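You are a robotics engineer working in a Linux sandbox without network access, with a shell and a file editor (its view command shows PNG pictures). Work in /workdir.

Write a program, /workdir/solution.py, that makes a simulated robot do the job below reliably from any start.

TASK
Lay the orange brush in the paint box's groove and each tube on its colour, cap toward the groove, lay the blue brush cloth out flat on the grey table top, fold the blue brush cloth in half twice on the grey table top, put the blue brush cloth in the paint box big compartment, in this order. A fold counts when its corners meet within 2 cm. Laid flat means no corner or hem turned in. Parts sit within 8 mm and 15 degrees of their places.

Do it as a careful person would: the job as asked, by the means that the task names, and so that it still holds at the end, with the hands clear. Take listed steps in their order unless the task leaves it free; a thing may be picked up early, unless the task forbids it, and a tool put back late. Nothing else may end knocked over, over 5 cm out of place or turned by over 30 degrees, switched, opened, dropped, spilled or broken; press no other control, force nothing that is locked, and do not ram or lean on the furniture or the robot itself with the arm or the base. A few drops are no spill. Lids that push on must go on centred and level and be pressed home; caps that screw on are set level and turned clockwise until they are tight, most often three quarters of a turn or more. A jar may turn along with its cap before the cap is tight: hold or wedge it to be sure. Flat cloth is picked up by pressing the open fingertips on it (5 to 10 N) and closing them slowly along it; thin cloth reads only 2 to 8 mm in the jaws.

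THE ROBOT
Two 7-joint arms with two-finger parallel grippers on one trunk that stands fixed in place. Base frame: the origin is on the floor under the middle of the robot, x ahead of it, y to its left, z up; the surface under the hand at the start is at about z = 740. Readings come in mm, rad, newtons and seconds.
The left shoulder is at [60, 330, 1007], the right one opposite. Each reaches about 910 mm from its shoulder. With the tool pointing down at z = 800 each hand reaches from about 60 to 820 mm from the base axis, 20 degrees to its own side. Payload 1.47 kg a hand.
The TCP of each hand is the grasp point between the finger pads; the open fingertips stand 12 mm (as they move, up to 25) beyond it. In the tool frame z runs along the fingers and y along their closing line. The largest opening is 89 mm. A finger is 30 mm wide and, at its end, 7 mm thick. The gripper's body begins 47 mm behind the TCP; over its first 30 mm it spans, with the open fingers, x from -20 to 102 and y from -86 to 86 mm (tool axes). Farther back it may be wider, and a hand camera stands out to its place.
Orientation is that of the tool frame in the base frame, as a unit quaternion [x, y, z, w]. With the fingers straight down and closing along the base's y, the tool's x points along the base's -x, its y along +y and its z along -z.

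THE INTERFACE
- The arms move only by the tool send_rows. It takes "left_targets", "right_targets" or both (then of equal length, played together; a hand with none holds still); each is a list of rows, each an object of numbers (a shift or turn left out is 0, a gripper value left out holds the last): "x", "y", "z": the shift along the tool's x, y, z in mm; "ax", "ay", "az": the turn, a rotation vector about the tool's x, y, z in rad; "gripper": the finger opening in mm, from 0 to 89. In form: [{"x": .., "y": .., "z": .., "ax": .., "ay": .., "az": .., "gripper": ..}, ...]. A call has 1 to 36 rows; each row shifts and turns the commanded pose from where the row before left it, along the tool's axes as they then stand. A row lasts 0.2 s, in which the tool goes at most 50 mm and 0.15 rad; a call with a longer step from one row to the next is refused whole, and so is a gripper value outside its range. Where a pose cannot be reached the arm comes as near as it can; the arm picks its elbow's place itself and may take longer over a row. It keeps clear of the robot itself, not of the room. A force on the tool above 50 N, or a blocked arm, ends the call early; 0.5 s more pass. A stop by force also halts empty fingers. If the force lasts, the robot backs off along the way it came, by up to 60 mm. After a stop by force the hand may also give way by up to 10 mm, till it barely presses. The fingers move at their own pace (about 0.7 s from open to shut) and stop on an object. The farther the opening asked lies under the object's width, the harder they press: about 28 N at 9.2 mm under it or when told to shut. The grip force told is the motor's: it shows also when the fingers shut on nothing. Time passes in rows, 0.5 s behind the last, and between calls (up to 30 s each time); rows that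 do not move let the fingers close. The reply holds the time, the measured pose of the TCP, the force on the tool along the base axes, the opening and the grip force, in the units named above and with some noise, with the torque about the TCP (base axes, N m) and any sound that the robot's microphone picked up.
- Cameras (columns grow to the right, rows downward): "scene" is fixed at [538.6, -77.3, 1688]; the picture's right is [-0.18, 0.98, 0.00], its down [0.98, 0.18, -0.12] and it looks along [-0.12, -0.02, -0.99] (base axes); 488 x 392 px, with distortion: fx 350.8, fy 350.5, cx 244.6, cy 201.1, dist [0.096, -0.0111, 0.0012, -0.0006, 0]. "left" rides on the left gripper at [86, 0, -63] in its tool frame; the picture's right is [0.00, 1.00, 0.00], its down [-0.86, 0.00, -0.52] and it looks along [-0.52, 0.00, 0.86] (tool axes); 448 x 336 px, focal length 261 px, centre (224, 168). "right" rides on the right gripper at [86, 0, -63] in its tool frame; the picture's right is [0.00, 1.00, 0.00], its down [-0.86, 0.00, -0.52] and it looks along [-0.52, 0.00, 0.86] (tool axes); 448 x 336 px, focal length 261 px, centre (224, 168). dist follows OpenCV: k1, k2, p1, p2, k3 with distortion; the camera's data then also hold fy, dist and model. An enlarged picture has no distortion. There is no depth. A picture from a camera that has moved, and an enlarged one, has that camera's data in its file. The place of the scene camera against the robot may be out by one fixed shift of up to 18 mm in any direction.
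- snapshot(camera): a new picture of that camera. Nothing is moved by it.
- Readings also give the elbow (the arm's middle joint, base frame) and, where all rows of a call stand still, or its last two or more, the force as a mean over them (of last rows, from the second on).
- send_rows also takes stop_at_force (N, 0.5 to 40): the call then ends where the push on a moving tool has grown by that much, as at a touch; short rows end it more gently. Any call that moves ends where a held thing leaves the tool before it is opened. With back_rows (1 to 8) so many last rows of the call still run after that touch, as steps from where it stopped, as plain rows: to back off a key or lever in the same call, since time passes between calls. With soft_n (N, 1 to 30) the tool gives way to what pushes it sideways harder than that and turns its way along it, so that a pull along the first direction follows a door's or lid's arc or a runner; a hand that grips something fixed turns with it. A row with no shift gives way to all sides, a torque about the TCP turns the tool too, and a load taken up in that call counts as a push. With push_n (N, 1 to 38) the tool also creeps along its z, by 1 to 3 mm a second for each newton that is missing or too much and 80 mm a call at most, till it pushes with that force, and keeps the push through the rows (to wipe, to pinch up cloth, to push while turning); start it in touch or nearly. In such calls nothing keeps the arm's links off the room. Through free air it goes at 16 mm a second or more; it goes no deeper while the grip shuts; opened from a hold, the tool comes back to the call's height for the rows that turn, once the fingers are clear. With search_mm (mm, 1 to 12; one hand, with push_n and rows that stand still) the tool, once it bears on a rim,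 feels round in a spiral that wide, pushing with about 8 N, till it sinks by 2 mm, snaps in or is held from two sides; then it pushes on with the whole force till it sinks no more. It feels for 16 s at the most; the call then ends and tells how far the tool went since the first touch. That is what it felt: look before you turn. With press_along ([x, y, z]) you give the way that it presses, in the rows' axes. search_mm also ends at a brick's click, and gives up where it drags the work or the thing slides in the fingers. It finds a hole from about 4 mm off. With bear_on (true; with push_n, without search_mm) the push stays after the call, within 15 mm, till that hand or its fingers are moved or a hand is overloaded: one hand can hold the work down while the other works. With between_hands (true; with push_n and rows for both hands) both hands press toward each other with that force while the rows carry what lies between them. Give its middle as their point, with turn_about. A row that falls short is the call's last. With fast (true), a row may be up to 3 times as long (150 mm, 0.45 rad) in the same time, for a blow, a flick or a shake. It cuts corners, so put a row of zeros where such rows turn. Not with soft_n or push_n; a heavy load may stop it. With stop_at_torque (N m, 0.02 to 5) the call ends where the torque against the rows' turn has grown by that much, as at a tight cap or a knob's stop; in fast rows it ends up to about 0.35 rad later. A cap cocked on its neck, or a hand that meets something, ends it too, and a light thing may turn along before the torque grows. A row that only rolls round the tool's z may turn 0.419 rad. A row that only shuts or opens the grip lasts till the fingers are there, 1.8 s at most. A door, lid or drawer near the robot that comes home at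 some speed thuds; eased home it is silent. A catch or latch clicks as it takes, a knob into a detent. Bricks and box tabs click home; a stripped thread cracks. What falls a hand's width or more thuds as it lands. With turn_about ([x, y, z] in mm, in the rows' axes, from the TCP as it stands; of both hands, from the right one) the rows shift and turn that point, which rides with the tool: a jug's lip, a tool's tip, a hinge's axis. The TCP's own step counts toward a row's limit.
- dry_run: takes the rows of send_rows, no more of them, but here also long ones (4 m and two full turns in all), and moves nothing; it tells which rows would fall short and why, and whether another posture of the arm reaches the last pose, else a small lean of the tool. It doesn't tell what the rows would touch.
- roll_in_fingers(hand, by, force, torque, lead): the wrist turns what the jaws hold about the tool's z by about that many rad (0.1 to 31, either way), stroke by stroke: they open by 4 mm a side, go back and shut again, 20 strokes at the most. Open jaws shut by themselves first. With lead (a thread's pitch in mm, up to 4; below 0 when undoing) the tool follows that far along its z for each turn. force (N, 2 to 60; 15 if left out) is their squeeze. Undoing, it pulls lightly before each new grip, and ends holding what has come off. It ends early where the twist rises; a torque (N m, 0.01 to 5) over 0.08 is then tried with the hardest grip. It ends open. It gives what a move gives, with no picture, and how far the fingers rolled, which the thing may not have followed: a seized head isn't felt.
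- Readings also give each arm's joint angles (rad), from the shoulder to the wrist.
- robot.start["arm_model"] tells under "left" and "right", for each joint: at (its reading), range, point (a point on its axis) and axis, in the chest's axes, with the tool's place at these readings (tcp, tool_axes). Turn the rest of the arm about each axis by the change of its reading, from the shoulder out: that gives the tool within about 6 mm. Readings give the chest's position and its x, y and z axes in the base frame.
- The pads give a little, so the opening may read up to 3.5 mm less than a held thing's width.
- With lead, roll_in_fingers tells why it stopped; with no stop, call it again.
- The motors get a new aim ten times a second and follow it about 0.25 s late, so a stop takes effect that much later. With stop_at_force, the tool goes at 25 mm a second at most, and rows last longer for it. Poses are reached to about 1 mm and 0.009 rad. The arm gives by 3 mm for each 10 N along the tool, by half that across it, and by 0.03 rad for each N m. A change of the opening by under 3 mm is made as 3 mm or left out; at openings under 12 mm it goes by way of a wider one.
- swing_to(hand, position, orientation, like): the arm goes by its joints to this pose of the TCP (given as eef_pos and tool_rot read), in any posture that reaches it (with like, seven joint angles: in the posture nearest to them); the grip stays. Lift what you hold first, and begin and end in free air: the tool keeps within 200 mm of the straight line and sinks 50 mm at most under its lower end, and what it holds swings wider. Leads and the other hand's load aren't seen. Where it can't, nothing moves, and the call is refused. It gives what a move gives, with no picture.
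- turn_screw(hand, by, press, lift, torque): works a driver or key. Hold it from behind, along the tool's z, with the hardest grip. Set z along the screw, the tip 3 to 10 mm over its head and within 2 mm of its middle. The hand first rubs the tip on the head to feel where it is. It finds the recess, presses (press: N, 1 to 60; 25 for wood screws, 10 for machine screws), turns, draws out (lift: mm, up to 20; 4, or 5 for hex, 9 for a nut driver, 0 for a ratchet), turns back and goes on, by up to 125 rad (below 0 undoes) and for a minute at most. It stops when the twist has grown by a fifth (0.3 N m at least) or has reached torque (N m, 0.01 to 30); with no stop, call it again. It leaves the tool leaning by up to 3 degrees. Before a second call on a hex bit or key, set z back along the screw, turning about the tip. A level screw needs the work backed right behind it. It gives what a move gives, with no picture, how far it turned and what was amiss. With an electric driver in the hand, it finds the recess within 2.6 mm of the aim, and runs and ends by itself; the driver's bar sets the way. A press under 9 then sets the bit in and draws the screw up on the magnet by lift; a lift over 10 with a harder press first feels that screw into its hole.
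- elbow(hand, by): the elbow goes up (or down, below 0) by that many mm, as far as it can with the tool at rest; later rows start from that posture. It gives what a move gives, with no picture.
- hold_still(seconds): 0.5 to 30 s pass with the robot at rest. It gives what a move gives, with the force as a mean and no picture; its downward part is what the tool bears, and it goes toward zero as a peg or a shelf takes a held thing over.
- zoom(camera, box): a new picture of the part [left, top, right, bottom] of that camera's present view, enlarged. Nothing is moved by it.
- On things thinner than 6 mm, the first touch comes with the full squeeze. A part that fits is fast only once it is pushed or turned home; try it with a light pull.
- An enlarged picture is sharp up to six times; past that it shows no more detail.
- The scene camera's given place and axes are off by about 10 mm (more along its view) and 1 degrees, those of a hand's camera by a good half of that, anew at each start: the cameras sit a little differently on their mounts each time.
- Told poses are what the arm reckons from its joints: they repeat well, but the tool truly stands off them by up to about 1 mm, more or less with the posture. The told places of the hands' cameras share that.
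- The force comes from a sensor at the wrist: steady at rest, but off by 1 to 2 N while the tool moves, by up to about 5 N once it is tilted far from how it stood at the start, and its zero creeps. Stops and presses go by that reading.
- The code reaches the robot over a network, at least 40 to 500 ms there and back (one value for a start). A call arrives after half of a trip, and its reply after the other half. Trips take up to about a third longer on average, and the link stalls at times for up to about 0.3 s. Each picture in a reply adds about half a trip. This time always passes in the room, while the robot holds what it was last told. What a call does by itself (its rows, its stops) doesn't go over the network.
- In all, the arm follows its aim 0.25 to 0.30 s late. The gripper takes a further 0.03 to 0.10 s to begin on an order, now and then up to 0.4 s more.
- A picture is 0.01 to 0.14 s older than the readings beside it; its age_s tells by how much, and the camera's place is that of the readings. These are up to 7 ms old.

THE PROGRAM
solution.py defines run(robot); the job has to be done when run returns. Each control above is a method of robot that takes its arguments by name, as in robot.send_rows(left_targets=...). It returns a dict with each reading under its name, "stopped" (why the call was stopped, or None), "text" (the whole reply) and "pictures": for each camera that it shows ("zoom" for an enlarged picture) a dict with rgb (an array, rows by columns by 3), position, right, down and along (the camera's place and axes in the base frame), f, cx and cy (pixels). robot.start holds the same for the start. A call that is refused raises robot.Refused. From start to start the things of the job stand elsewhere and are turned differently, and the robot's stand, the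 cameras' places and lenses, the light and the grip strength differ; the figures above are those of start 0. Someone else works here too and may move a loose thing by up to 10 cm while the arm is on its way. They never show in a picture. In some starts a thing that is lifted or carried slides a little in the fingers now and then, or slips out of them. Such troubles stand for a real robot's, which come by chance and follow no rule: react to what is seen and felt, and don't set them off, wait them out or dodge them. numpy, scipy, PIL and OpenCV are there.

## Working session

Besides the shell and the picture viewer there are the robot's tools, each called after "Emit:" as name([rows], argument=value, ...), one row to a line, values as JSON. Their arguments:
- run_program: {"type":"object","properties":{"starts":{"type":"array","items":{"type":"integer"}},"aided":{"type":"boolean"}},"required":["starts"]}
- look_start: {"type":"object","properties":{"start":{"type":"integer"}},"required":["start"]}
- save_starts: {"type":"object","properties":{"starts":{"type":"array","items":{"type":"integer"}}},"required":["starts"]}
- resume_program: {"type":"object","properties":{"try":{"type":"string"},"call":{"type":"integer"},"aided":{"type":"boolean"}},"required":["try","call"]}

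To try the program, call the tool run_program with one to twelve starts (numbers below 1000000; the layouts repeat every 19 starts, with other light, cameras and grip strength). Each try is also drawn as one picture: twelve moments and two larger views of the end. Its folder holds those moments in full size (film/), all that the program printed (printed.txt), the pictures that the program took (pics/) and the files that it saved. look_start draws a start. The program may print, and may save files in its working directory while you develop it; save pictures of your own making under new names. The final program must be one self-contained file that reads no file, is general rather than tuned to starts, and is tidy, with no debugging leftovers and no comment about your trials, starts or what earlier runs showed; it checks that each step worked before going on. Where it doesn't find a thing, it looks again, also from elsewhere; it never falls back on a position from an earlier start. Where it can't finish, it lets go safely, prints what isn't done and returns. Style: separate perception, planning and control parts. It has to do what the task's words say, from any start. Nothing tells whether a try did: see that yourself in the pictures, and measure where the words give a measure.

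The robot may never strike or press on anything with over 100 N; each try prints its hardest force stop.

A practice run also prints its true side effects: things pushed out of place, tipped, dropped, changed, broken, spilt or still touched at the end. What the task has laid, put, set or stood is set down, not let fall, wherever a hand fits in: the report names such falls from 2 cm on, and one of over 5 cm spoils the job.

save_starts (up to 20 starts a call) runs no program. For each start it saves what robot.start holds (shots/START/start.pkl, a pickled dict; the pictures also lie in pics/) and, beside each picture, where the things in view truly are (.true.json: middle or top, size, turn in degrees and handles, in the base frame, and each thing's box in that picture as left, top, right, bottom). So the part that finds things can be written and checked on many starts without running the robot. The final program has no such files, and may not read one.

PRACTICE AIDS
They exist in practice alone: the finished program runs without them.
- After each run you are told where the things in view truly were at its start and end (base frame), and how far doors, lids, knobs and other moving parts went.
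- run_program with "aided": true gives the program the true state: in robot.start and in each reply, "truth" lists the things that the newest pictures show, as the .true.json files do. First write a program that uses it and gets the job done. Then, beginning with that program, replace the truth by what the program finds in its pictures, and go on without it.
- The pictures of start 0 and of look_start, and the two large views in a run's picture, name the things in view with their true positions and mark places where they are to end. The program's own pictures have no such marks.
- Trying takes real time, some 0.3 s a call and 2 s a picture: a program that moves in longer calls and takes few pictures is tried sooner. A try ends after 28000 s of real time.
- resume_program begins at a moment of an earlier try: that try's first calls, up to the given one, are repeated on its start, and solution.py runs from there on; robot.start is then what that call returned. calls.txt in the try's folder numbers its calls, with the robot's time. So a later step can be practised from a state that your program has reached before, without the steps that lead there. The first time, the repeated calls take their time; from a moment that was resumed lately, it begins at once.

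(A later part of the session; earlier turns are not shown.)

View /workdir/v/m0.png

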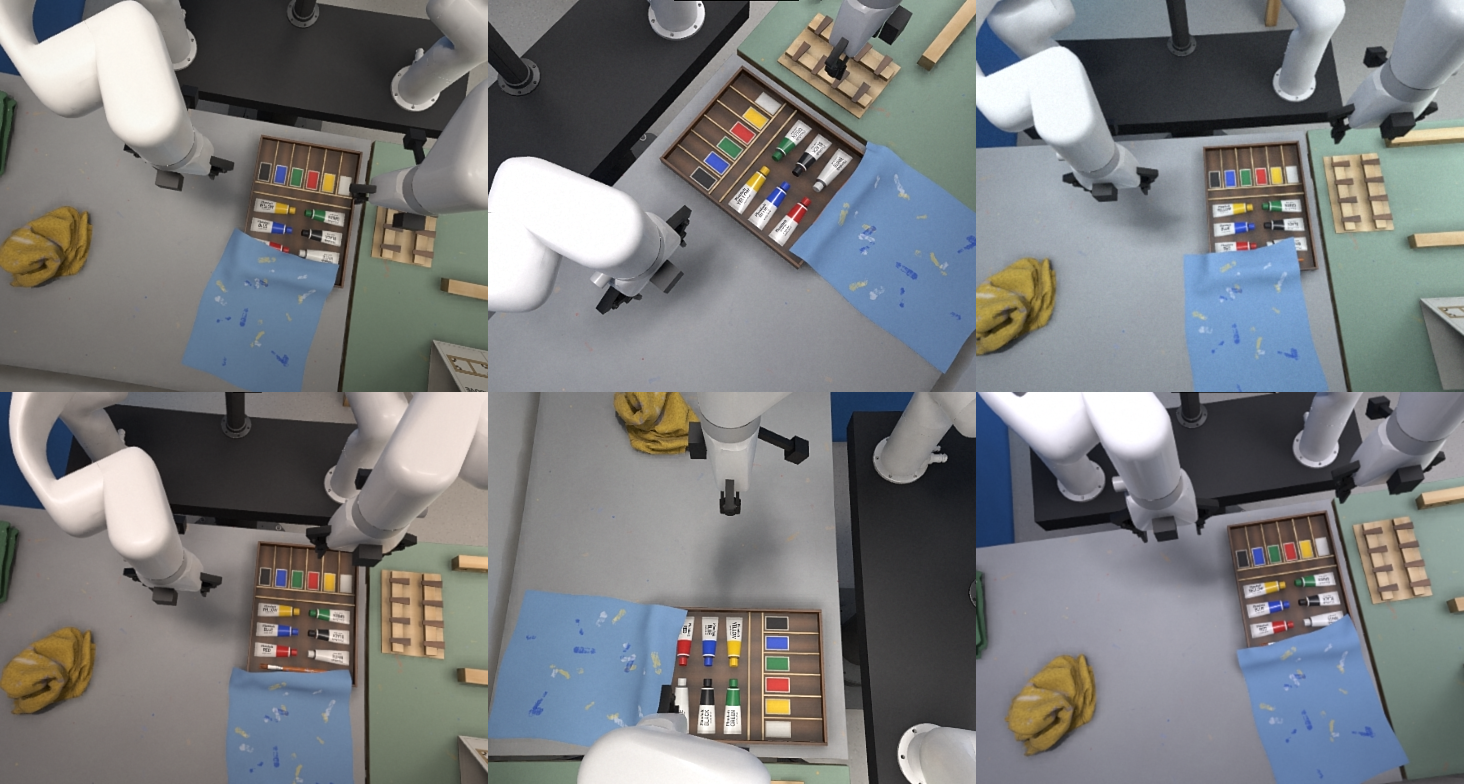

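View /workdir/v/m6.png

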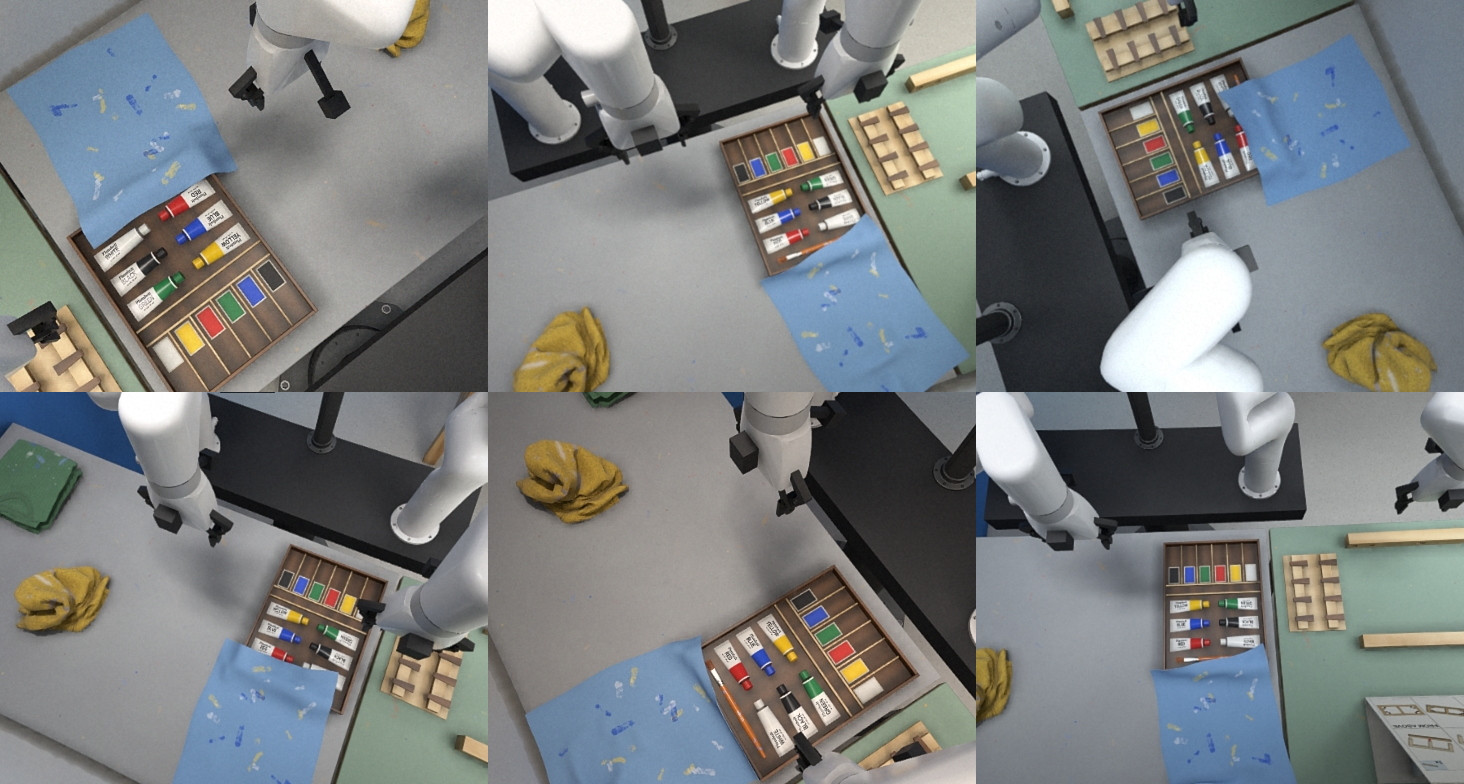

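View /workdir/v/m12.png

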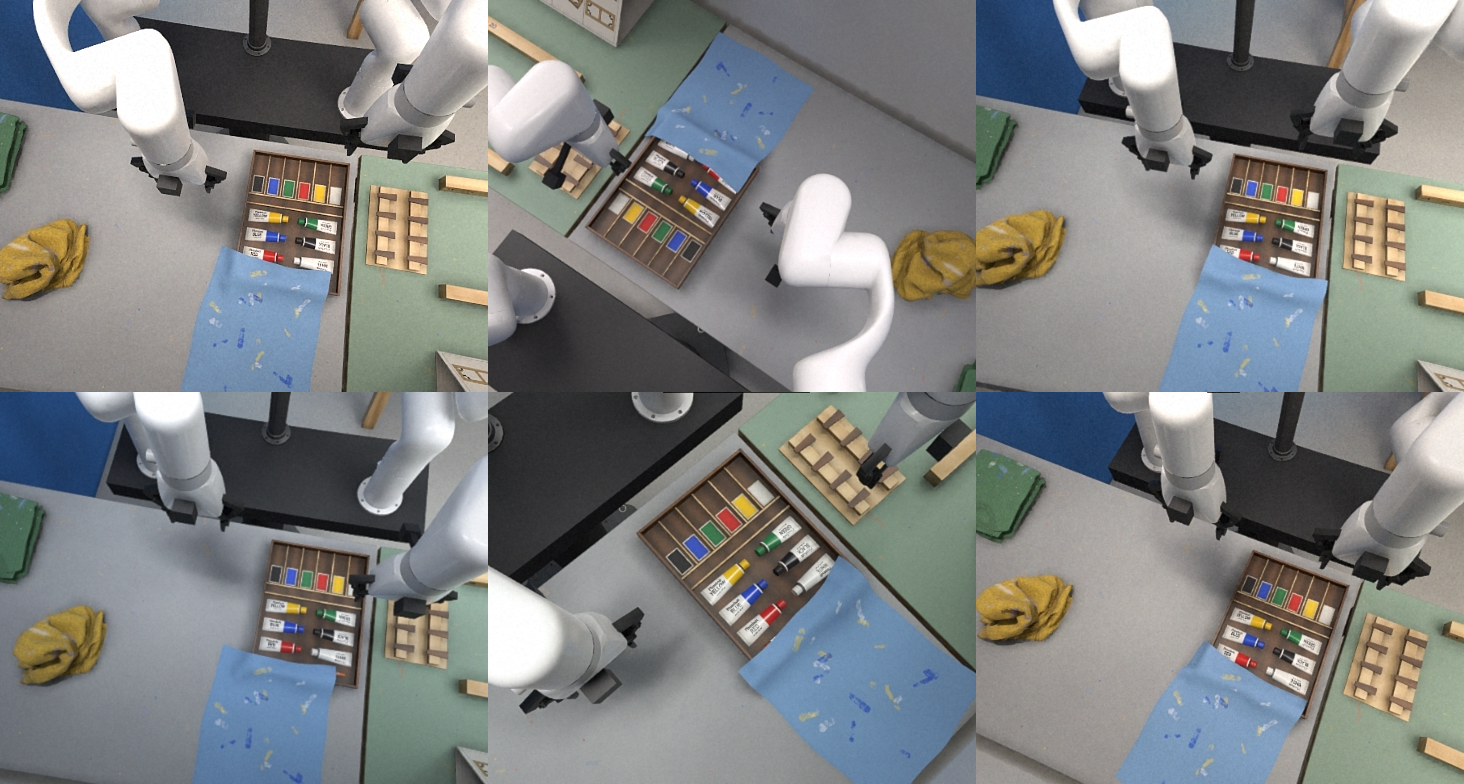

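```bash
cd /workdir; python3 -c "
import json,pickle
for s in range(19):
    T={}
    for c in ['scene','left','right']:
        for t in json.load(open(f'shots/{s}/pics/000_{c}.true.json'))['things']:
            T.setdefault(t['name'],t)
    d=pickle.load(open(f'shots/{s}/start.pkl','rb'))
    print('---',s,d['left_eef_pos'],d['right_eef_pos'],d['left_tool_rot'],d['right_tool_rot'],d['pictures']['scene']['position'],d['pictures']['scene']['f'],d['pictures']['scene']['rgb'].shape)
    for n,t in T.items():
        if n in('canvas key','key rest'):continue
        if s>2 and ('tube' in n and 'red' not in n): continue
        print('  ',n,{k:v for k,v in t.items() if k not in('name','box','own_corners')})
"
```

```text
--- 0 [422.2, 190.0, 1023.1] [427.9, -176.0, 1059.5] [-0.001, 1.0, 0.0, -0.001] [0.0, 1.0, 0.0, 0.0] [ 538.6  -77.3 1688. ] 350.8 (392, 488, 3)
   white small tube {'centre': [548.0, 146.0, 754.0], 'size': [106.0, 35.0, 25.0], 'yaw': -90.0, 'tilt': 7, 'foot_top_z': [734.0, 773.0]}
   yellow small tube {'centre': [444.0, 14.0, 754.0], 'size': [106.0, 35.0, 25.0], 'yaw': 90.0, 'tilt': 7, 'foot_top_z': [734.0, 773.0]}
   red small tube {'centre': [548.0, 15.0, 754.0], 'size': [106.0, 35.0, 25.0], 'yaw': 90.0, 'tilt': 7, 'foot_top_z': [734.0, 773.0]}
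   green small tube {'centre': [444.0, 146.0, 754.0], 'size': [106.0, 35.0, 25.0], 'yaw': -90.0, 'tilt': 7, 'foot_top_z': [734.0, 773.0]}
   blue small tube {'centre': [496.0, 14.0, 754.0], 'size': [106.0, 35.0, 25.0], 'yaw': 90.0, 'tilt': 7, 'foot_top_z': [734.0, 773.0]}
   black small tube {'centre': [496.0, 146.0, 754.0], 'size': [106.0, 35.0, 25.0], 'yaw': -90.0, 'tilt': 7, 'foot_top_z': [734.0, 773.0]}
   blue brush cloth {'centre': [714.0, 22.0, 747.0], 'corners': [[513.0, -79.0, 741.0], [867.0, -151.0, 741.0], [907.0, 149.0, 741.0], [559.0, 201.0, 751.0]], 'top_z': 772.0, 'lies_open': 1.0}
   grey table top {'top': [573.0, -370.0, 740.0], 'size': [1210.0, 705.0], 'yaw': 90.0}
   paint box big compartment {'top': [512.0, 80.0, 746.0], 'size': [258.0, 196.0], 'yaw': -90.0}
   paint box {'centre': [438.0, 80.0, 753.0], 'size': [270.0, 356.0, 26.0], 'yaw': -90.0, 'tilt': 0, 'foot_top_z': [740.0, 766.0]}
--- 1 [464.1, 345.7, 987.6] [447.2, -119.9, 997.4] [0.0, 1.0, 0.002, 0.001] [-0.001, 1.0, 0.001, -0.001] [ 594.  -106.2 1691.9] 479.4 (392, 488, 3)
   white small tube {'centre': [548.0, 246.0, 754.0], 'size': [106.0, 35.0, 25.0], 'yaw': -90.0, 'tilt': 7, 'foot_top_z': [734.0, 773.0]}
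   yellow small tube {'centre': [444.0, 114.0, 754.0], 'size': [106.0, 35.0, 25.0], 'yaw': 90.0, 'tilt': 7, 'foot_top_z': [734.0, 773.0]}
   red small tube {'centre': [548.0, 114.0, 754.0], 'size': [106.0, 35.0, 25.0], 'yaw': 90.0, 'tilt': 7, 'foot_top_z': [734.0, 773.0]}
   green small tube {'centre': [444.0, 246.0, 754.0], 'size': [106.0, 35.0, 25.0], 'yaw': -90.0, 'tilt': 7, 'foot_top_z': [734.0, 773.0]}
   blue small tube {'centre': [496.0, 114.0, 754.0], 'size': [106.0, 35.0, 25.0], 'yaw': 90.0, 'tilt': 7, 'foot_top_z': [734.0, 773.0]}
   black small tube {'centre': [496.0, 246.0, 754.0], 'size': [106.0, 35.0, 25.0], 'yaw': -90.0, 'tilt': 7, 'foot_top_z': [734.0, 773.0]}
   orange brush {'centre': [589.0, 180.0, 752.0], 'size': [207.0, 13.0, 12.0], 'yaw': -90.0, 'tilt': 0, 'foot_top_z': [746.0, 758.0]}
   blue brush cloth {'centre': [754.0, 210.0, 745.0], 'corners': [[567.0, 351.0, 741.0], [580.0, 63.0, 752.0], [932.0, 63.0, 741.0], [928.0, 365.0, 741.0]], 'top_z': 770.0, 'lies_open': 1.0}
   grey table top {'top': [572.0, -270.0, 740.0], 'size': [1210.0, 705.0], 'yaw': 90.0}
   paint box big compartment {'top': [512.0, 180.0, 746.0], 'size': [258.0, 196.0], 'yaw': -90.0}
--- 2 [409.2, 343.1, 1082.1] [446.6, -122.0, 976.9] [0.0, 1.0, 0.0, 0.001] [0.0, 1.0, 0.0, 0.0] [ 697.1   54.7 1666.8] 351.6 (392, 488, 3)
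   white small tube {'centre': [548.0, 246.0, 754.0], 'size': [106.0, 35.0, 25.0], 'yaw': -90.0, 'tilt': 7, 'foot_top_z': [734.0, 773.0]}
   yellow small tube {'centre': [444.0, 114.0, 754.0], 'size': [106.0, 35.0, 25.0], 'yaw': 90.0, 'tilt': 7, 'foot_top_z': [734.0, 773.0]}
   red small tube {'centre': [548.0, 114.0, 754.0], 'size': [106.0, 35.0, 25.0], 'yaw': 90.0, 'tilt': 7, 'foot_top_z': [734.0, 773.0]}
   green small tube {'centre': [444.0, 246.0, 754.0], 'size': [106.0, 35.0, 25.0], 'yaw': -90.0, 'tilt': 7, 'foot_top_z': [734.0, 773.0]}
   blue small tube {'centre': [496.0, 114.0, 754.0], 'size': [106.0, 35.0, 25.0], 'yaw': 90.0, 'tilt': 7, 'foot_top_z': [734.0, 773.0]}
   black small tube {'centre': [496.0, 246.0, 754.0], 'size': [106.0, 35.0, 25.0], 'yaw': -90.0, 'tilt': 7, 'foot_top_z': [734.0, 773.0]}
   orange brush {'centre': [589.0, 180.0, 752.0], 'size': [207.0, 13.0, 12.0], 'yaw': -90.0, 'tilt': 0, 'foot_top_z': [746.0, 758.0]}
   blue brush cloth {'centre': [725.0, 129.0, 746.0], 'corners': [[531.0, 264.0, 764.0], [553.0, -23.0, 741.0], [915.0, -2.0, 741.0], [882.0, 299.0, 741.0]], 'top_z': 773.0, 'lies_open': 1.0}
   grey table top {'top': [573.0, -270.0, 740.0], 'size': [1210.0, 705.0], 'yaw': 90.0}
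   paint box big compartment {'top': [512.0, 180.0, 746.0], 'size': [258.0, 196.0], 'yaw': -90.0}
--- 3 [384.7, 256.8, 1062.6] [459.9, -48.0, 997.5] [0.0, 1.0, 0.0, -0.001] [-0.001, 1.0, -0.001, 0.0] [ 640.2   80.1 1687.2] 357.0 (392, 488, 3)
   red small tube {'centre': [548.0, 164.0, 754.0], 'size': [106.0, 35.0, 25.0], 'yaw': 90.0, 'tilt': 7, 'foot_top_z': [734.0, 773.0]}
   orange brush {'centre': [589.0, 230.0, 752.0], 'size': [207.0, 13.0, 12.0], 'yaw': -90.0, 'tilt': 0, 'foot_top_z': [746.0, 758.0]}
   blue brush cloth {'centre': [763.0, 214.0, 745.0], 'corners': [[576.0, 348.0, 747.0], [597.0, 60.0, 741.0], [928.0, 82.0, 741.0], [923.0, 381.0, 741.0]], 'top_z': 774.0, 'lies_open': 0.99}
   grey table top {'top': [573.0, -220.0, 740.0], 'size': [1210.0, 705.0], 'yaw': 90.0}
   paint box big compartment {'top': [512.0, 230.0, 746.0], 'size': [258.0, 196.0], 'yaw': -90.0}
   paint box {'centre': [438.0, 230.0, 753.0], 'size': [270.0, 356.0, 26.0], 'yaw': -90.0, 'tilt': 0, 'foot_top_z': [740.0, 766.0]}
--- 4 [531.5, 315.8, 1010.6] [454.0, -89.5, 1050.0] [-0.001, 1.0, 0.0, 0.001] [-0.001, 1.0, 0.0, 0.0] [ 443.7  256.8 1649.2] 437.0 (392, 488, 3)
   red small tube {'centre': [548.0, 115.0, 754.0], 'size': [106.0, 35.0, 25.0], 'yaw': 90.0, 'tilt': 7, 'foot_top_z': [734.0, 773.0]}
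   blue brush cloth {'centre': [736.0, 174.0, 746.0], 'corners': [[543.0, 53.0, 766.0], [896.0, 6.0, 741.0], [926.0, 307.0, 741.0], [571.0, 346.0, 761.0]], 'top_z': 770.0, 'lies_open': 1.0}
   grey table top {'top': [573.0, -270.0, 740.0], 'size': [1210.0, 705.0], 'yaw': 90.0}
   paint box big compartment {'top': [512.0, 180.0, 746.0], 'size': [258.0, 196.0], 'yaw': -90.0}
   paint box {'centre': [438.0, 180.0, 753.0], 'size': [270.0, 356.0, 26.0], 'yaw': -90.0, 'tilt': 0, 'foot_top_z': [740.0, 766.0]}
--- 5 [372.0, 276.0, 1085.5] [383.8, -78.7, 1069.9] [-0.003, 1.0, 0.0, -0.001] [0.0, 1.0, 0.0, 0.0] [ 646.3  -11.3 1684.5] 368.0 (392, 488, 3)
   red small tube {'centre': [548.0, 114.0, 754.0], 'size': [106.0, 35.0, 25.0], 'yaw': 90.0, 'tilt': 7, 'foot_top_z': [734.0, 773.0]}
   orange brush {'centre': [589.0, 180.0, 752.0], 'size': [207.0, 13.0, 12.0], 'yaw': -90.0, 'tilt': 0, 'foot_top_z': [746.0, 758.0]}
   blue brush cloth {'centre': [746.0, 185.0, 745.0], 'corners': [[542.0, 306.0, 762.0], [589.0, 16.0, 757.0], [943.0, 65.0, 741.0], [894.0, 364.0, 741.0]], 'top_z': 770.0, 'lies_open': 1.0}
   grey table top {'top': [572.0, -270.0, 740.0], 'size': [1210.0, 705.0], 'yaw': 90.0}
   paint box big compartment {'top': [512.0, 180.0, 746.0], 'size': [258.0, 196.0], 'yaw': -90.0}
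   paint box {'centre': [438.0, 180.0, 753.0], 'size': [270.0, 356.0, 26.0], 'yaw': -90.0, 'tilt': 0, 'foot_top_z': [740.0, 766.0]}
--- 6 [439.2, 369.4, 1068.5] [547.8, -90.8, 981.2] [-0.001, 1.0, 0.0, 0.0] [0.0, 1.0, 0.0, 0.0] [ 311.4  145.9 1675.7] 519.4 (392, 488, 3)
   red small tube {'centre': [548.0, 115.0, 754.0], 'size': [106.0, 35.0, 25.0], 'yaw': 90.0, 'tilt': 7, 'foot_top_z': [734.0, 773.0]}
   blue brush cloth {'centre': [738.0, 120.0, 745.0], 'corners': [[542.0, 3.0, 741.0], [900.0, -44.0, 741.0], [925.0, 257.0, 741.0], [575.0, 291.0, 748.0]], 'top_z': 770.0, 'lies_open': 1.0}
   grey table top {'top': [573.0, -270.0, 740.0], 'size': [1210.0, 705.0], 'yaw': 90.0}
   paint box big compartment {'top': [512.0, 180.0, 746.0], 'size': [258.0, 196.0], 'yaw': -90.0}
--- 7 [402.7, 227.8, 1071.1] [379.5, -96.2, 1078.3] [0.0, 1.0, 0.001, 0.0] [0.0, 1.0, 0.0, 0.0] [ 709.5  -68.9 1684.7] 401.2 (392, 488, 3)
   red small tube {'centre': [548.0, 114.0, 754.0], 'size': [106.0, 35.0, 25.0], 'yaw': 90.0, 'tilt': 7, 'foot_top_z': [734.0, 773.0]}
   orange brush {'centre': [589.0, 180.0, 752.0], 'size': [207.0, 13.0, 12.0], 'yaw': -90.0, 'tilt': 0, 'foot_top_z': [746.0, 758.0]}
   blue brush cloth {'centre': [762.0, 202.0, 745.0], 'corners': [[553.0, 308.0, 766.0], [617.0, 20.0, 754.0], [948.0, 100.0, 745.0], [902.0, 383.0, 741.0]], 'top_z': 773.0, 'lies_open': 0.98}
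   grey table top {'top': [572.0, -270.0, 740.0], 'size': [1210.0, 705.0], 'yaw': 90.0}
   paint box big compartment {'top': [512.0, 180.0, 746.0], 'size': [258.0, 196.0], 'yaw': -90.0}
   paint box {'centre': [438.0, 180.0, 753.0], 'size': [270.0, 356.0, 26.0], 'yaw': -90.0, 'tilt': 0, 'foot_top_z': [740.0, 766.0]}
--- 8 [501.2, 405.2, 1015.8] [388.3, -47.5, 1064.3] [0.0, 1.0, 0.0, 0.0] [-0.001, 1.0, 0.0, 0.0] [ 408.1   -3.4 1684. ] 408.6 (392, 488, 3)
   red small tube {'centre': [548.0, 165.0, 754.0], 'size': [106.0, 35.0, 25.0], 'yaw': 90.0, 'tilt': 7, 'foot_top_z': [734.0, 773.0]}
   orange brush {'centre': [589.0, 231.0, 752.0], 'size': [207.0, 13.0, 12.0], 'yaw': -90.0, 'tilt': 0, 'foot_top_z': [746.0, 758.0]}
   blue brush cloth {'centre': [721.0, 164.0, 746.0], 'corners': [[532.0, 304.0, 771.0], [544.0, 17.0, 741.0], [907.0, 26.0, 741.0], [884.0, 328.0, 741.0]], 'top_z': 777.0, 'lies_open': 1.0}
   grey table top {'top': [573.0, -220.0, 740.0], 'size': [1210.0, 705.0], 'yaw': 90.0}
   paint box big compartment {'top': [512.0, 230.0, 746.0], 'size': [258.0, 196.0], 'yaw': -90.0}
--- 9 [480.7, 296.9, 1029.3] [450.4, -106.6, 1055.4] [-0.001, 1.0, 0.0, 0.0] [0.001, 1.0, 0.0, 0.0] [ 693.9  134.  1647.9] 358.4 (392, 488, 3)
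   red small tube {'centre': [548.0, 114.0, 754.0], 'size': [106.0, 35.0, 25.0], 'yaw': 90.0, 'tilt': 7, 'foot_top_z': [734.0, 773.0]}
   blue brush cloth {'centre': [726.0, 150.0, 746.0], 'corners': [[528.0, 278.0, 756.0], [560.0, -7.0, 741.0], [920.0, 25.0, 741.0], [879.0, 324.0, 741.0]], 'top_z': 772.0, 'lies_open': 1.0}
   grey table top {'top': [573.0, -270.0, 740.0], 'size': [1210.0, 705.0], 'yaw': 90.0}
   paint box big compartment {'top': [512.0, 180.0, 746.0], 'size': [258.0, 196.0], 'yaw': -90.0}
   paint box {'centre': [438.0, 180.0, 753.0], 'size': [270.0, 356.0, 26.0], 'yaw': -90.0, 'tilt': 0, 'foot_top_z': [740.0, 766.0]}
--- 10 [556.1, 354.9, 1004.9] [389.0, -46.1, 1056.0] [-0.001, 1.0, 0.0, 0.001] [0.0, 1.0, 0.0, 0.0] [ 611.8  256.  1644.4] 442.7 (392, 488, 3)
   red small tube {'centre': [548.0, 115.0, 754.0], 'size': [106.0, 35.0, 25.0], 'yaw': 90.0, 'tilt': 7, 'foot_top_z': [734.0, 773.0]}
   orange brush {'centre': [589.0, 181.0, 752.0], 'size': [207.0, 13.0, 12.0], 'yaw': -90.0, 'tilt': 0, 'foot_top_z': [746.0, 758.0]}
   blue brush cloth {'centre': [764.0, 137.0, 744.0], 'corners': [[573.0, 25.0, 748.0], [930.0, -21.0, 741.0], [922.0, 274.0, 741.0], [617.0, 311.0, 760.0]], 'top_z': 778.0, 'lies_open': 0.94}
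   grey table top {'top': [573.0, -270.0, 740.0], 'size': [1210.0, 705.0], 'yaw': 90.0}
   paint box big compartment {'top': [512.0, 180.0, 746.0], 'size': [258.0, 196.0], 'yaw': -90.0}
   paint box {'centre': [438.0, 180.0, 753.0], 'size': [270.0, 356.0, 26.0], 'yaw': -90.0, 'tilt': 0, 'foot_top_z': [740.0, 766.0]}
--- 11 [292.3, 656.4, 979.6] [384.5, -73.7, 1057.9] [-0.001, 1.0, 0.0, 0.0] [0.0, 1.0, 0.0, 0.0] [ 718.   203.1 1816.2] 395.2 (392, 488, 3)
   red small tube {'centre': [548.0, 115.0, 754.0], 'size': [106.0, 35.0, 25.0], 'yaw': 90.0, 'tilt': 7, 'foot_top_z': [734.0, 773.0]}
   orange brush {'centre': [589.0, 181.0, 752.0], 'size': [207.0, 13.0, 12.0], 'yaw': -90.0, 'tilt': 0, 'foot_top_z': [746.0, 758.0]}
   blue brush cloth {'centre': [758.0, 189.0, 745.0], 'corners': [[555.0, 305.0, 762.0], [613.0, 12.0, 763.0], [921.0, 68.0, 741.0], [907.0, 366.0, 741.0]], 'top_z': 773.0, 'lies_open': 0.96}
   grey table top {'top': [573.0, -270.0, 740.0], 'size': [1210.0, 705.0], 'yaw': 90.0}
   paint box big compartment {'top': [512.0, 180.0, 746.0], 'size': [258.0, 196.0], 'yaw': -90.0}
   long stretcher bar {'centre': [275.0, 760.0, 757.0], 'size': [400.0, 32.0, 34.0], 'yaw': 90.0, 'tilt': 0, 'foot_top_z': [740.0, 774.0]}
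--- 12 [370.5, 277.0, 1085.7] [457.7, -68.4, 1006.0] [-0.001, 1.0, 0.0, 0.0] [0.0, 1.0, 0.0, 0.0] [ 654.6   92.6 1664.1] 339.3 (392, 488, 3)
   red small tube {'centre': [548.0, 115.0, 754.0], 'size': [106.0, 35.0, 25.0], 'yaw': 90.0, 'tilt': 7, 'foot_top_z': [734.0, 773.0]}
   blue brush cloth {'centre': [730.0, 127.0, 746.0], 'corners': [[538.0, 4.0, 741.0], [897.0, -32.0, 741.0], [912.0, 270.0, 741.0], [560.0, 292.0, 754.0]], 'top_z': 770.0, 'lies_open': 1.0}
   grey table top {'top': [573.0, -270.0, 740.0], 'size': [1210.0, 705.0], 'yaw': 90.0}
   paint box big compartment {'top': [512.0, 180.0, 746.0], 'size': [258.0, 196.0], 'yaw': -90.0}
   paint box {'centre': [438.0, 180.0, 753.0], 'size': [270.0, 356.0, 26.0], 'yaw': -90.0, 'tilt': 0, 'foot_top_z': [740.0, 766.0]}
--- 13 [376.5, 269.5, 1068.4] [444.0, -130.8, 1060.5] [0.0, 1.0, 0.0, 0.0] [-0.001, 1.0, 0.0, 0.0] [ 214.9 -133.8 1999.4] 528.6 (392, 488, 3)
   red small tube {'centre': [548.0, 114.0, 754.0], 'size': [106.0, 35.0, 25.0], 'yaw': 90.0, 'tilt': 7, 'foot_top_z': [734.0, 773.0]}
   blue brush cloth {'centre': [715.0, 198.0, 747.0], 'corners': [[534.0, 343.0, 739.0], [535.0, 58.0, 749.0], [889.0, 47.0, 741.0], [892.0, 349.0, 741.0]], 'top_z': 773.0, 'lies_open': 1.0}
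   grey table top {'top': [573.0, -270.0, 740.0], 'size': [1210.0, 705.0], 'yaw': 90.0}
   paint box big compartment {'top': [512.0, 180.0, 746.0], 'size': [258.0, 196.0], 'yaw': -90.0}
   paint box {'centre': [438.0, 180.0, 753.0], 'size': [270.0, 356.0, 26.0], 'yaw': -90.0, 'tilt': 0, 'foot_top_z': [740.0, 766.0]}
--- 14 [399.0, 235.0, 1085.1] [459.5, -59.3, 998.6] [-0.001, 1.0, 0.0, 0.002] [0.0, 1.0, 0.0, 0.0] [ 757.4   97.5 1631.2] 346.5 (392, 488, 3)
   red small tube {'centre': [548.0, 115.0, 754.0], 'size': [106.0, 35.0, 25.0], 'yaw': 90.0, 'tilt': 7, 'foot_top_z': [734.0, 773.0]}
   blue brush cloth {'centre': [734.0, 163.0, 746.0], 'corners': [[539.0, 44.0, 770.0], [892.0, -7.0, 741.0], [924.0, 294.0, 741.0], [571.0, 338.0, 769.0]], 'top_z': 772.0, 'lies_open': 1.0}
   grey table top {'top': [573.0, -270.0, 740.0], 'size': [1210.0, 705.0], 'yaw': 90.0}
   paint box big compartment {'top': [512.0, 180.0, 746.0], 'size': [258.0, 196.0], 'yaw': -90.0}
   paint box {'centre': [438.0, 180.0, 753.0], 'size': [270.0, 356.0, 26.0], 'yaw': -90.0, 'tilt': 0, 'foot_top_z': [740.0, 766.0]}
--- 15 [462.0, 268.2, 1029.2] [378.6, -99.1, 1061.0] [0.0, 1.0, 0.0, 0.001] [0.0, 1.0, 0.001, 0.0] [ 668.8   50.7 1663.3] 347.2 (392, 488, 3)
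   red small tube {'centre': [548.0, 114.0, 754.0], 'size': [106.0, 35.0, 25.0], 'yaw': 90.0, 'tilt': 7, 'foot_top_z': [734.0, 773.0]}
   orange brush {'centre': [589.0, 180.0, 752.0], 'size': [207.0, 13.0, 12.0], 'yaw': -90.0, 'tilt': 0, 'foot_top_z': [746.0, 758.0]}
   blue brush cloth {'centre': [751.0, 107.0, 744.0], 'corners': [[572.0, 260.0, 750.0], [567.0, -32.0, 741.0], [931.0, -40.0, 741.0], [923.0, 263.0, 741.0]], 'top_z': 770.0, 'lies_open': 1.0}
   grey table top {'top': [572.0, -270.0, 740.0], 'size': [1210.0, 705.0], 'yaw': 90.0}
   paint box big compartment {'top': [512.0, 180.0, 746.0], 'size': [258.0, 196.0], 'yaw': -90.0}
   paint box {'centre': [438.0, 180.0, 753.0], 'size': [270.0, 356.0, 26.0], 'yaw': -90.0, 'tilt': 0, 'foot_top_z': [740.0, 766.0]}
--- 16 [508.2, 412.4, 1027.0] [455.5, -80.8, 1006.5] [0.0, 1.0, 0.0, 0.0] [-0.001, 1.0, 0.0, 0.0] [ 596.2  -13.9 1677.6] 487.6 (392, 488, 3)
   red small tube {'centre': [548.0, 165.0, 754.0], 'size': [106.0, 35.0, 25.0], 'yaw': 90.0, 'tilt': 7, 'foot_top_z': [734.0, 773.0]}
   orange brush {'centre': [589.0, 231.0, 752.0], 'size': [207.0, 13.0, 12.0], 'yaw': -90.0, 'tilt': 0, 'foot_top_z': [746.0, 758.0]}
   blue brush cloth {'centre': [749.0, 227.0, 745.0], 'corners': [[552.0, 357.0, 766.0], [586.0, 65.0, 754.0], [941.0, 98.0, 741.0], [904.0, 398.0, 741.0]], 'top_z': 771.0, 'lies_open': 1.0}
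   grey table top {'top': [573.0, -220.0, 740.0], 'size': [1210.0, 705.0], 'yaw': 90.0}
   paint box big compartment {'top': [512.0, 230.0, 746.0], 'size': [258.0, 196.0], 'yaw': -90.0}
--- 17 [389.5, 250.2, 1086.0] [389.4, -40.7, 1051.0] [-0.001, 1.0, 0.001, 0.0] [0.0, 1.0, 0.0, -0.001] [ 705.8  133.3 1644.2] 356.9 (392, 488, 3)
   red small tube {'centre': [548.0, 114.0, 754.0], 'size': [106.0, 35.0, 25.0], 'yaw': 90.0, 'tilt': 7, 'foot_top_z': [734.0, 773.0]}
   blue brush cloth {'centre': [733.0, 133.0, 746.0], 'corners': [[538.0, 23.0, 742.0], [893.0, -35.0, 741.0], [923.0, 266.0, 741.0], [574.0, 307.0, 747.0]], 'top_z': 770.0, 'lies_open': 1.0}
   grey table top {'top': [572.0, -270.0, 740.0], 'size': [1210.0, 705.0], 'yaw': 90.0}
   paint box big compartment {'top': [512.0, 180.0, 746.0], 'size': [258.0, 196.0], 'yaw': -90.0}
   paint box {'centre': [438.0, 180.0, 753.0], 'size': [270.0, 356.0, 26.0], 'yaw': -90.0, 'tilt': 0, 'foot_top_z': [740.0, 766.0]}
--- 18 [419.3, 197.3, 1051.9] [433.6, -161.6, 1032.4] [-0.001, 1.0, 0.001, 0.001] [0.0, 1.0, 0.0, 0.0] [ 557.1   -2.  1691.5] 346.8 (392, 488, 3)
   red small tube {'centre': [548.0, 65.0, 754.0], 'size': [106.0, 35.0, 25.0], 'yaw': 90.0, 'tilt': 7, 'foot_top_z': [734.0, 773.0]}
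   blue brush cloth {'centre': [724.0, 151.0, 747.0], 'corners': [[533.0, 292.0, 759.0], [552.0, 1.0, 768.0], [908.0, 12.0, 741.0], [888.0, 314.0, 741.0]], 'top_z': 769.0, 'lies_open': 1.0}
   grey table top {'top': [573.0, -320.0, 740.0], 'size': [1210.0, 705.0], 'yaw': 90.0}
   paint box big compartment {'top': [512.0, 130.0, 746.0], 'size': [258.0, 196.0], 'yaw': -90.0}
   paint box {'centre': [438.0, 130.0, 753.0], 'size': [270.0, 356.0, 26.0], 'yaw': -90.0, 'tilt': 0, 'foot_top_z': [740.0, 766.0]}
```

View /workdir/runs/002_start1/pics/000_scene.png

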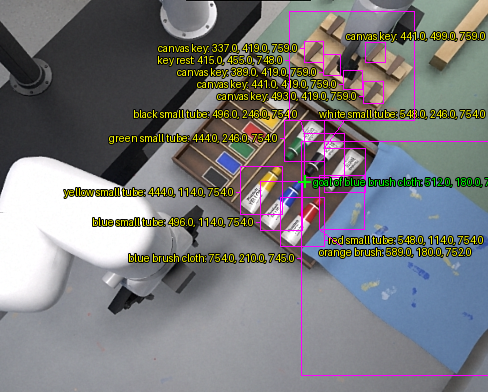

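```bash
mkdir -p /workdir/dev && cd /workdir && cat > dev/lib0.py <<'EOF'
import math, pickle, time
import numpy as np
import cv2
from scipy.spatial.transform import Rotation as Rot

def down(psi, lean=0.0, roll=0.0):
    c, s = math.cos(psi), math.sin(psi)
    R = np.array([[-c, -s, 0], [-s, c, 0], [0, 0, -1.0]])
    return R @ Rot.from_rotvec([0, lean, 0]).as_matrix() @ Rot.from_rotvec([roll, 0, 0]).as_matrix()

class Bot:
    def __init__(s, robot):
        s.r = robot; s.last = robot.start; s.n = 0; s.log=[]
    def pos(s, h): return np.array(s.last[h + '_eef_pos'], float)
    def R(s, h): return Rot.from_quat(s.last[h + '_tool_rot']).as_matrix()
    def psi(s,h):
        y = s.R(h)[:,1]; a = math.atan2(-y[0], y[1])
        p = s.pos(h)
        if h=='left':
            al = math.atan2(p[1]-330,p[0]-60); g = al + math.pi + s.last['left_joint angles'][6]
        else:
            al = math.atan2(p[1]+330,p[0]-60); g = al - math.pi - s.last['right_joint angles'][6]
        return a + 2*math.pi*round((g-a)/2/math.pi)
    def call(s, name, **kw):
        t=time.time()
        r = getattr(s.r, name)(**kw)
        if 'left_eef_pos' in r: s.last = r
        s.n += 1
        s.dt=time.time()-t
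        return r
    def rows(s, h, poses):
        p, R = s.pos(h), s.R(h); out = []
        for q, Q, g in poses:
            d = R.T @ (np.array(q) - p); a = Rot.from_matrix(R.T @ Q).as_rotvec()
            row = dict(x=float(d[0]), y=float(d[1]), z=float(d[2]), ax=float(a[0]), ay=float(a[1]), az=float(a[2]))
            if g is not None: row['gripper'] = float(g)
            out.append(row); p, R = np.array(q), Q
        return out
    def line(s, h, p1, psi1=None, g=None, step=45, n=None, lean=0.0):
        p0 = s.pos(h); a0 = s.psi(h); psi1 = a0 if psi1 is None else psi1
        l0 = Rot.from_matrix(down(a0).T @ s.R(h)).as_rotvec()[1]
        p1 = np.array(p1, float)
        n = n or max(1, math.ceil(np.linalg.norm(p1 - p0) / step), math.ceil(math.hypot(psi1 - a0, lean-l0) / 0.14))
        return [(p0 + (p1 - p0) * k / n, down(a0 + (psi1 - a0) * k / n, l0+(lean-l0)*k/n), g) for k in range(1, n + 1)]
    def play(s, plans, **kw):
        n = max(len(v) for v in plans.values())
        rows = {h: s.rows(h, v + [v[-1]] * (n - len(v))) for h, v in plans.items()}
        for k in range(0, n, 36):
            r = s.call('send_rows', **{h + '_targets': v[k:k + 36] for h, v in rows.items()}, **kw)
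            if r['stopped']: print('   STOP', r['stopped']); break
        for h in plans: s.say(h)
        return r
    def go(s, h, p, psi=None, g=None, step=45, n=None, lean=0.0, **kw):
        return s.play({h: s.line(h, p, psi, g, step, n, lean)}, **kw)
    def say(s, h):
        L = s.last
        print(f"[{s.n}] t={L['time_s']} {h} pos={L[h+'_eef_pos']} psi={math.degrees(s.psi(h)):.1f} F={L[h+'_wrist_force']} open={L[h+'_opening']} grip={L[h+'_finger_force']} q={np.round(L[h+'_joint angles'],2).tolist()} dt={s.dt:.1f} pics={list(L.get('pictures',{}))}")
    def snap(s, cam, box=None, tag=''):
        r = s.call('zoom', camera=cam, box=box) if box is not None else s.call('snapshot', camera=cam)
        pic = r['pictures']['zoom' if box is not None else cam]
        pickle.dump(dict(pic=pic, truth=r.get('truth')), open(f'p{s.n:03d}_{cam}_{tag}.pkl', 'wb'))
        print(f'[{s.n}] snap', cam, tag, pic['rgb'].shape, f'dt={s.dt:.1f}')
        s.truth = r.get('truth')
        return pic
    def thing(s, name):
        t = s.truth['things'] if isinstance(s.truth, dict) else s.truth
        for x in t:
            if x['name'] == name: return x
EOF
cat > dev/e1.py <<'EOF'
def run(robot):
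    b = Bot(robot)
    print(robot.start.get('truth'))
    r = b.play({'left': b.line('left', [330, 480, 1050], 1.57), 'right': b.line('right', [300, -520, 1050], -1.57)})
    print(r['text']); print(r.keys())
    b.snap('scene'); 
    p=b.snap('scene', [200, 130, 380, 300]); print({k:v for k,v in p.items() if k!='rgb'})
    y0 = 230
    b.go('left', [380, y0, 900], math.pi)
    b.snap('left'); 
    p=b.snap('left', [100, 20, 348, 206]); print({k:v for k,v in p.items() if k!='rgb'})
    b.go('left', [350, y0-20, 830], math.pi/2)
    b.snap('left'); b.snap('left', [100, 20, 348, 206])
    b.go('left', [540, y0-60, 830], math.pi/2)
    b.snap('left'); b.snap('left', [100, 20, 348, 206])
    b.go('left', [500, y0, 1000], math.pi, lean=0.54)
    b.snap('left');
    b.go('left', [500, y0, 1000], math.pi, lean=-0.54)
    b.snap('left');
    print(b.call('dry_run', left_targets=[dict(x=400)])['text'])
EOF
cat dev/lib0.py dev/e1.py > solution.py
```

```text
(no output)
```

Emit:
run_program(starts=[3], aided=true)

```text
start 3: the program ran to its end; ended at 23 s after 17 calls; force stops 0; side effects: none; picture: runs/003_start3/film.png
truly, at the start (base frame, mm): white small tube middle [548.0, 296.0, 754.0], turned -90.0 degrees; yellow small tube middle [444.0, 164.0, 754.0], turned 90.0 degrees; red small tube middle [548.0, 164.0, 754.0], turned 90.0 degrees; green small tube middle [444.0, 296.0, 754.0], turned -90.0 degrees; blue small tube middle [496.0, 164.0, 754.0], turned 90.0 degrees; black small tube middle [496.0, 296.0, 754.0], turned -90.0 degrees; orange brush middle [589.0, 230.0, 752.0], turned -90.0 degrees; blue brush cloth middle [763.0, 214.0, 745.0], its own corners [[576.0, 348.0, 747.0], [597.0, 60.0, 741.0], [928.0, 82.0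, 741.0], [923.0, 381.0, 741.0]], 99% lying open; grey table top top [573.0, -220.0, 740.0], turned 90.0 degrees; paint box big compartment top [512.0, 230.0, 746.0], turned -90.0 degrees; paint box middle [438.0, 230.0, 753.0], turned -90.0 degrees; canvas key middle [389.0, 469.0, 759.0], turned -180.0 degrees; canvas key middle [337.0, 469.0, 759.0], turned -180.0 degrees; canvas key middle [441.0, 469.0, 759.0], turned -180.0 degrees; canvas key middle [493.0, 469.0, 759.0], turned -180.0 degrees; key rest middle [415.0, 505.0, 748.0], turned -90.0 degrees
truly, at the end (base frame, mm): yellow small tube middle [444.0, 164.0, 754.0], turned 90.0 degrees; red small tube middle [548.0, 164.0, 754.0], turned 90.0 degrees; green small tube middle [444.0, 296.0, 754.0], turned -90.0 degrees; blue small tube middle [496.0, 164.0, 754.0], turned 90.0 degrees; orange brush middle [589.0, 230.0, 752.0], turned -90.0 degrees; blue brush cloth middle [763.0, 214.0, 745.0], its own corners [[576.0, 348.0, 747.0], [597.0, 60.0, 741.0], [928.0, 82.0, 741.0], [923.0, 381.0, 741.0]], 99% lying open; grey table top top [573.0, -220.0, 740.0], turned 90.0 degrees; paint box middle [438.0, 230.0, 753.0], turned -90.0 degrees; folded t-shirt middle [385.0, -643.0, 771.0], turned -89.0 degrees; folded t-shirt middle [393.0, -638.0, 750.0], turned -91.0 degrees; canvas key middle [441.0, 469.0, 759.0], turned -180.0 degrees; canvas key middle [389.0, 469.0, 759.0], turned -180.0 degrees; canvas key middle [337.0, 469.0, 759.0], turned -180.0 degrees; key rest middle [415.0, 505.0, 748.0], turned -90.0 degrees; canvas key middle [389.0, 549.0, 759.0], turned 180.0 degrees; canvas key middle [337.0, 549.0, 759.0], turned 180.0 degrees
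2.009]
right_elbow: [-78.0, -325.1, 1271.1]
left joints allow a turn about the tool's z of: [2.443, -6.283]
right joints allow a turn about the tool's z of: [6.283, -2.269]
chest position: [-0.2, 0.0, 1006.9]
chest axes: [[1.0, 0.0, 0.0], [0.0, 1.0, 0.0], [0.0, 0.0, 1.0]]
dict_keys(['stopped', 'text', 'time_s', 'left_eef_pos', 'left_tool_rot', 'left_wrist_force', 'left_ft_torque', 'left_opening', 'left_finger_force', 'left_joint angles', 'left_elbow', 'right_eef_pos', 'right_tool_rot', 'right_wrist_force', 'right_ft_torque', 'right_opening', 'right_finger_force', 'right_joint angles', 'right_elbow', "left joints allow a turn about the tool's z of", "right joints allow a turn about the tool's z of", 'chest position', 'chest axes', 'truth', 'pictures'])
[2] snap scene  (392, 488, 3) dt=1.1
[3] snap scene  (392, 488, 3) dt=1.3
{'position': array([ 640.2,   80.1, 1687.2]), 'right': array([-0.1035,  0.9946,  0.    ]), 'down': array([ 0.968 ,  0.1007, -0.23  ]), 'along': array([-0.2287, -0.0238, -0.9732]), 'f': 828.0, 'cx': 140.5, 'cy': 164.1, 'age_s': 0.036}
[4] t=7.9 left pos=[379.2, 229.4, 899.9] psi=180.2 F=[0.3, -0.1, 0.0] open=88.9 grip=0.0 q=[0.38, -0.37, -0.07, 2.61, -0.03, 0.9, 0.33] dt=4.8 pics=[]
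[5] snap left  (336, 448, 3) dt=1.0
[6] snap left  (336, 448, 3) dt=1.0
{'position': array([465.5, 229.7, 962.2]), 'right': array([ 1.0e-04, -1.0e+00,  3.5e-03]), 'down': array([-0.855 ,  0.0018,  0.5187]), 'along': array([-0.5187, -0.0031, -0.855 ]), 'f': 471.1, 'cx': 224.0, 'cy': 267.4, 'age_s': 0.04}
[7] t=11.9 left pos=[350.7, 210.8, 830.0] psi=89.7 F=[0.2, 0.1, 0.4] open=88.9 grip=0.0 q=[0.64, -0.29, -0.26, 2.77, -0.13, 0.65, -1.09] dt=4.3 pics=[]
[8] snap left  (336, 448, 3) dt=1.6
[9] snap left  (336, 448, 3) dt=1.4
[10] t=14.6 left pos=[540.3, 170.0, 830.4] psi=89.8 F=[0.0, -0.2, 0.2] open=88.9 grip=0.2 q=[0.63, 0.32, -0.32, 2.08, 0.14, 0.77, -1.36] dt=3.0 pics=[]
[11] snap left  (336, 448, 3) dt=1.0
[12] snap left  (336, 448, 3) dt=0.9
[13] t=18.7 left pos=[499.6, 230.4, 999.8] psi=180.4 F=[-1.1, 0.8, 0.0] open=88.9 grip=0.1 q=[0.26, -0.41, -0.0, 2.55, -0.3, 0.48, 0.48] dt=5.1 pics=[]
[14] snap left  (336, 448, 3) dt=1.6
[15] t=21.7 left pos=[499.6, 229.0, 1000.7] psi=179.8 F=[0.7, -0.2, 0.0] open=88.9 grip=0.0 q=[0.31, 0.39, -0.18, 1.43, 0.14, 1.87, 0.13] dt=3.8 pics=[]
[16] snap left  (336, 448, 3) dt=1.9
left hand would fall short: row 1 (row 1: the arm is stretched; short by 264.0 mm and 0.0 rad; no clear posture reaches the last pose from here)
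```

```bash
cd /workdir; ls runs/003_start3 runs/003_start3/pics; head -c 3000 runs/003_start3/printed.txt | tail -c 900; cat runs/003_start3/calls.txt | head; cat > dev/mont.py <<'EOF'
import sys, glob
from PIL import Image, ImageDraw
def mont(files, out, cols=3, scale=1.0):
    ims=[Image.open(f).convert('RGB') for f in files]
    w=int(max(i.width for i in ims)*scale); h=int(max(i.height for i in ims)*scale)
    rows=(len(ims)+cols-1)//cols
    W=Image.new('RGB',(w*cols,h*rows))
    for k,(i,f) in enumerate(zip(ims,files)):
        i=i.resize((int(i.width*scale),int(i.height*scale)),Image.LANCZOS)
        ImageDraw.Draw(i).text((3,3),f.split('/')[-1],fill=(255,0,255))
        W.paste(i,((k%cols)*w,(k//cols)*h))
    W.save(out)
if __name__=='__main__':
    mont(sys.argv[4:], sys.argv[1], int(sys.argv[2]), float(sys.argv[3]))
EOF
python3 dev/mont.py v/a.png 3 1 $(ls runs/003_start3/pics/*.png | grep -v 000_)
```

```text
runs/003_start3:
calls.txt
film
film.png
p002_scene_.pkl
p003_scene_.pkl
p005_left_.pkl
p006_left_.pkl
p008_left_.pkl
p009_left_.pkl
p011_left_.pkl
p012_left_.pkl
p014_left_.pkl
p016_left_.pkl
pics
printed.txt
solution.py

runs/003_start3/pics:
000_left.json
000_left.png
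000_right.json
000_right.png
000_scene.json
000_scene.png
002_scene.json
002_scene.png
003_zoom.json
003_zoom.png
005_left.json
005_left.png
006_zoom.json
006_zoom.png
009_left.json
009_left.png
010_zoom.json
010_zoom.png
012_left.json
012_left.png
013_zoom.json
013_zoom.png
016_left.json
016_left.png
018_left.json
018_left.png
': 'canvas key', 'centre': [493.0, 469.0, 759.0], 'size': [18.0, 50.0, 5.0], 'yaw': -180.0, 'tilt': 0, 'foot_top_z': [757.0, 762.0]}, {'name': 'key rest', 'centre': [415.0, 505.0, 748.0], 'size': [150.0, 220.0, 17.0], 'yaw': -90.0, 'tilt': 0, 'foot_top_z': [740.0, 757.0]}]
[1] t=3.9 left pos=[330.0, 480.0, 1050.2] psi=90.0 F=[0.0, -0.1, 0.0] open=88.9 grip=0.0 q=[0.48, -0.82, -0.67, 2.3, -0.47, 1.54, -1.57] dt=4.3 pics=[]
[1] t=3.9 right pos=[300.6, -519.3, 1049.8] psi=-90.0 F=[-0.2, 0.2, -0.1] open=88.9 grip=0.1 q=[-0.18, -0.64, -0.36, 2.33, -0.22, 1.43, -2.01] dt=4.3 pics=[]
time_s: 3.9
left_eef_pos: [330.0, 480.0, 1050.2]
left_tool_rot: [-0.707, 0.707, -0.001, 0.0]
left_wrist_force: [0.0, -0.1, 0.0]
left_ft_torque: [0.01, 0.0, -0.01]
left_opening: 88.9
left_finger_force: 0.0
left_joint angles: [0.478, -0.82, -0.667, 2.302, -0.469, 1.543, -1.571]
left_elbow: [-90.0, 445.1, 1237.1]
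righ1 3.9 s send_rows
2 4.2 s snapshot
3 4.6 s zoom
4 7.9 s send_rows
5 8.2 s snapshot
6 8.6 s zoom
7 11.9 s send_rows
8 12.2 s snapshot
9 12.6 s zoom
10 14.6 s send_rows
```

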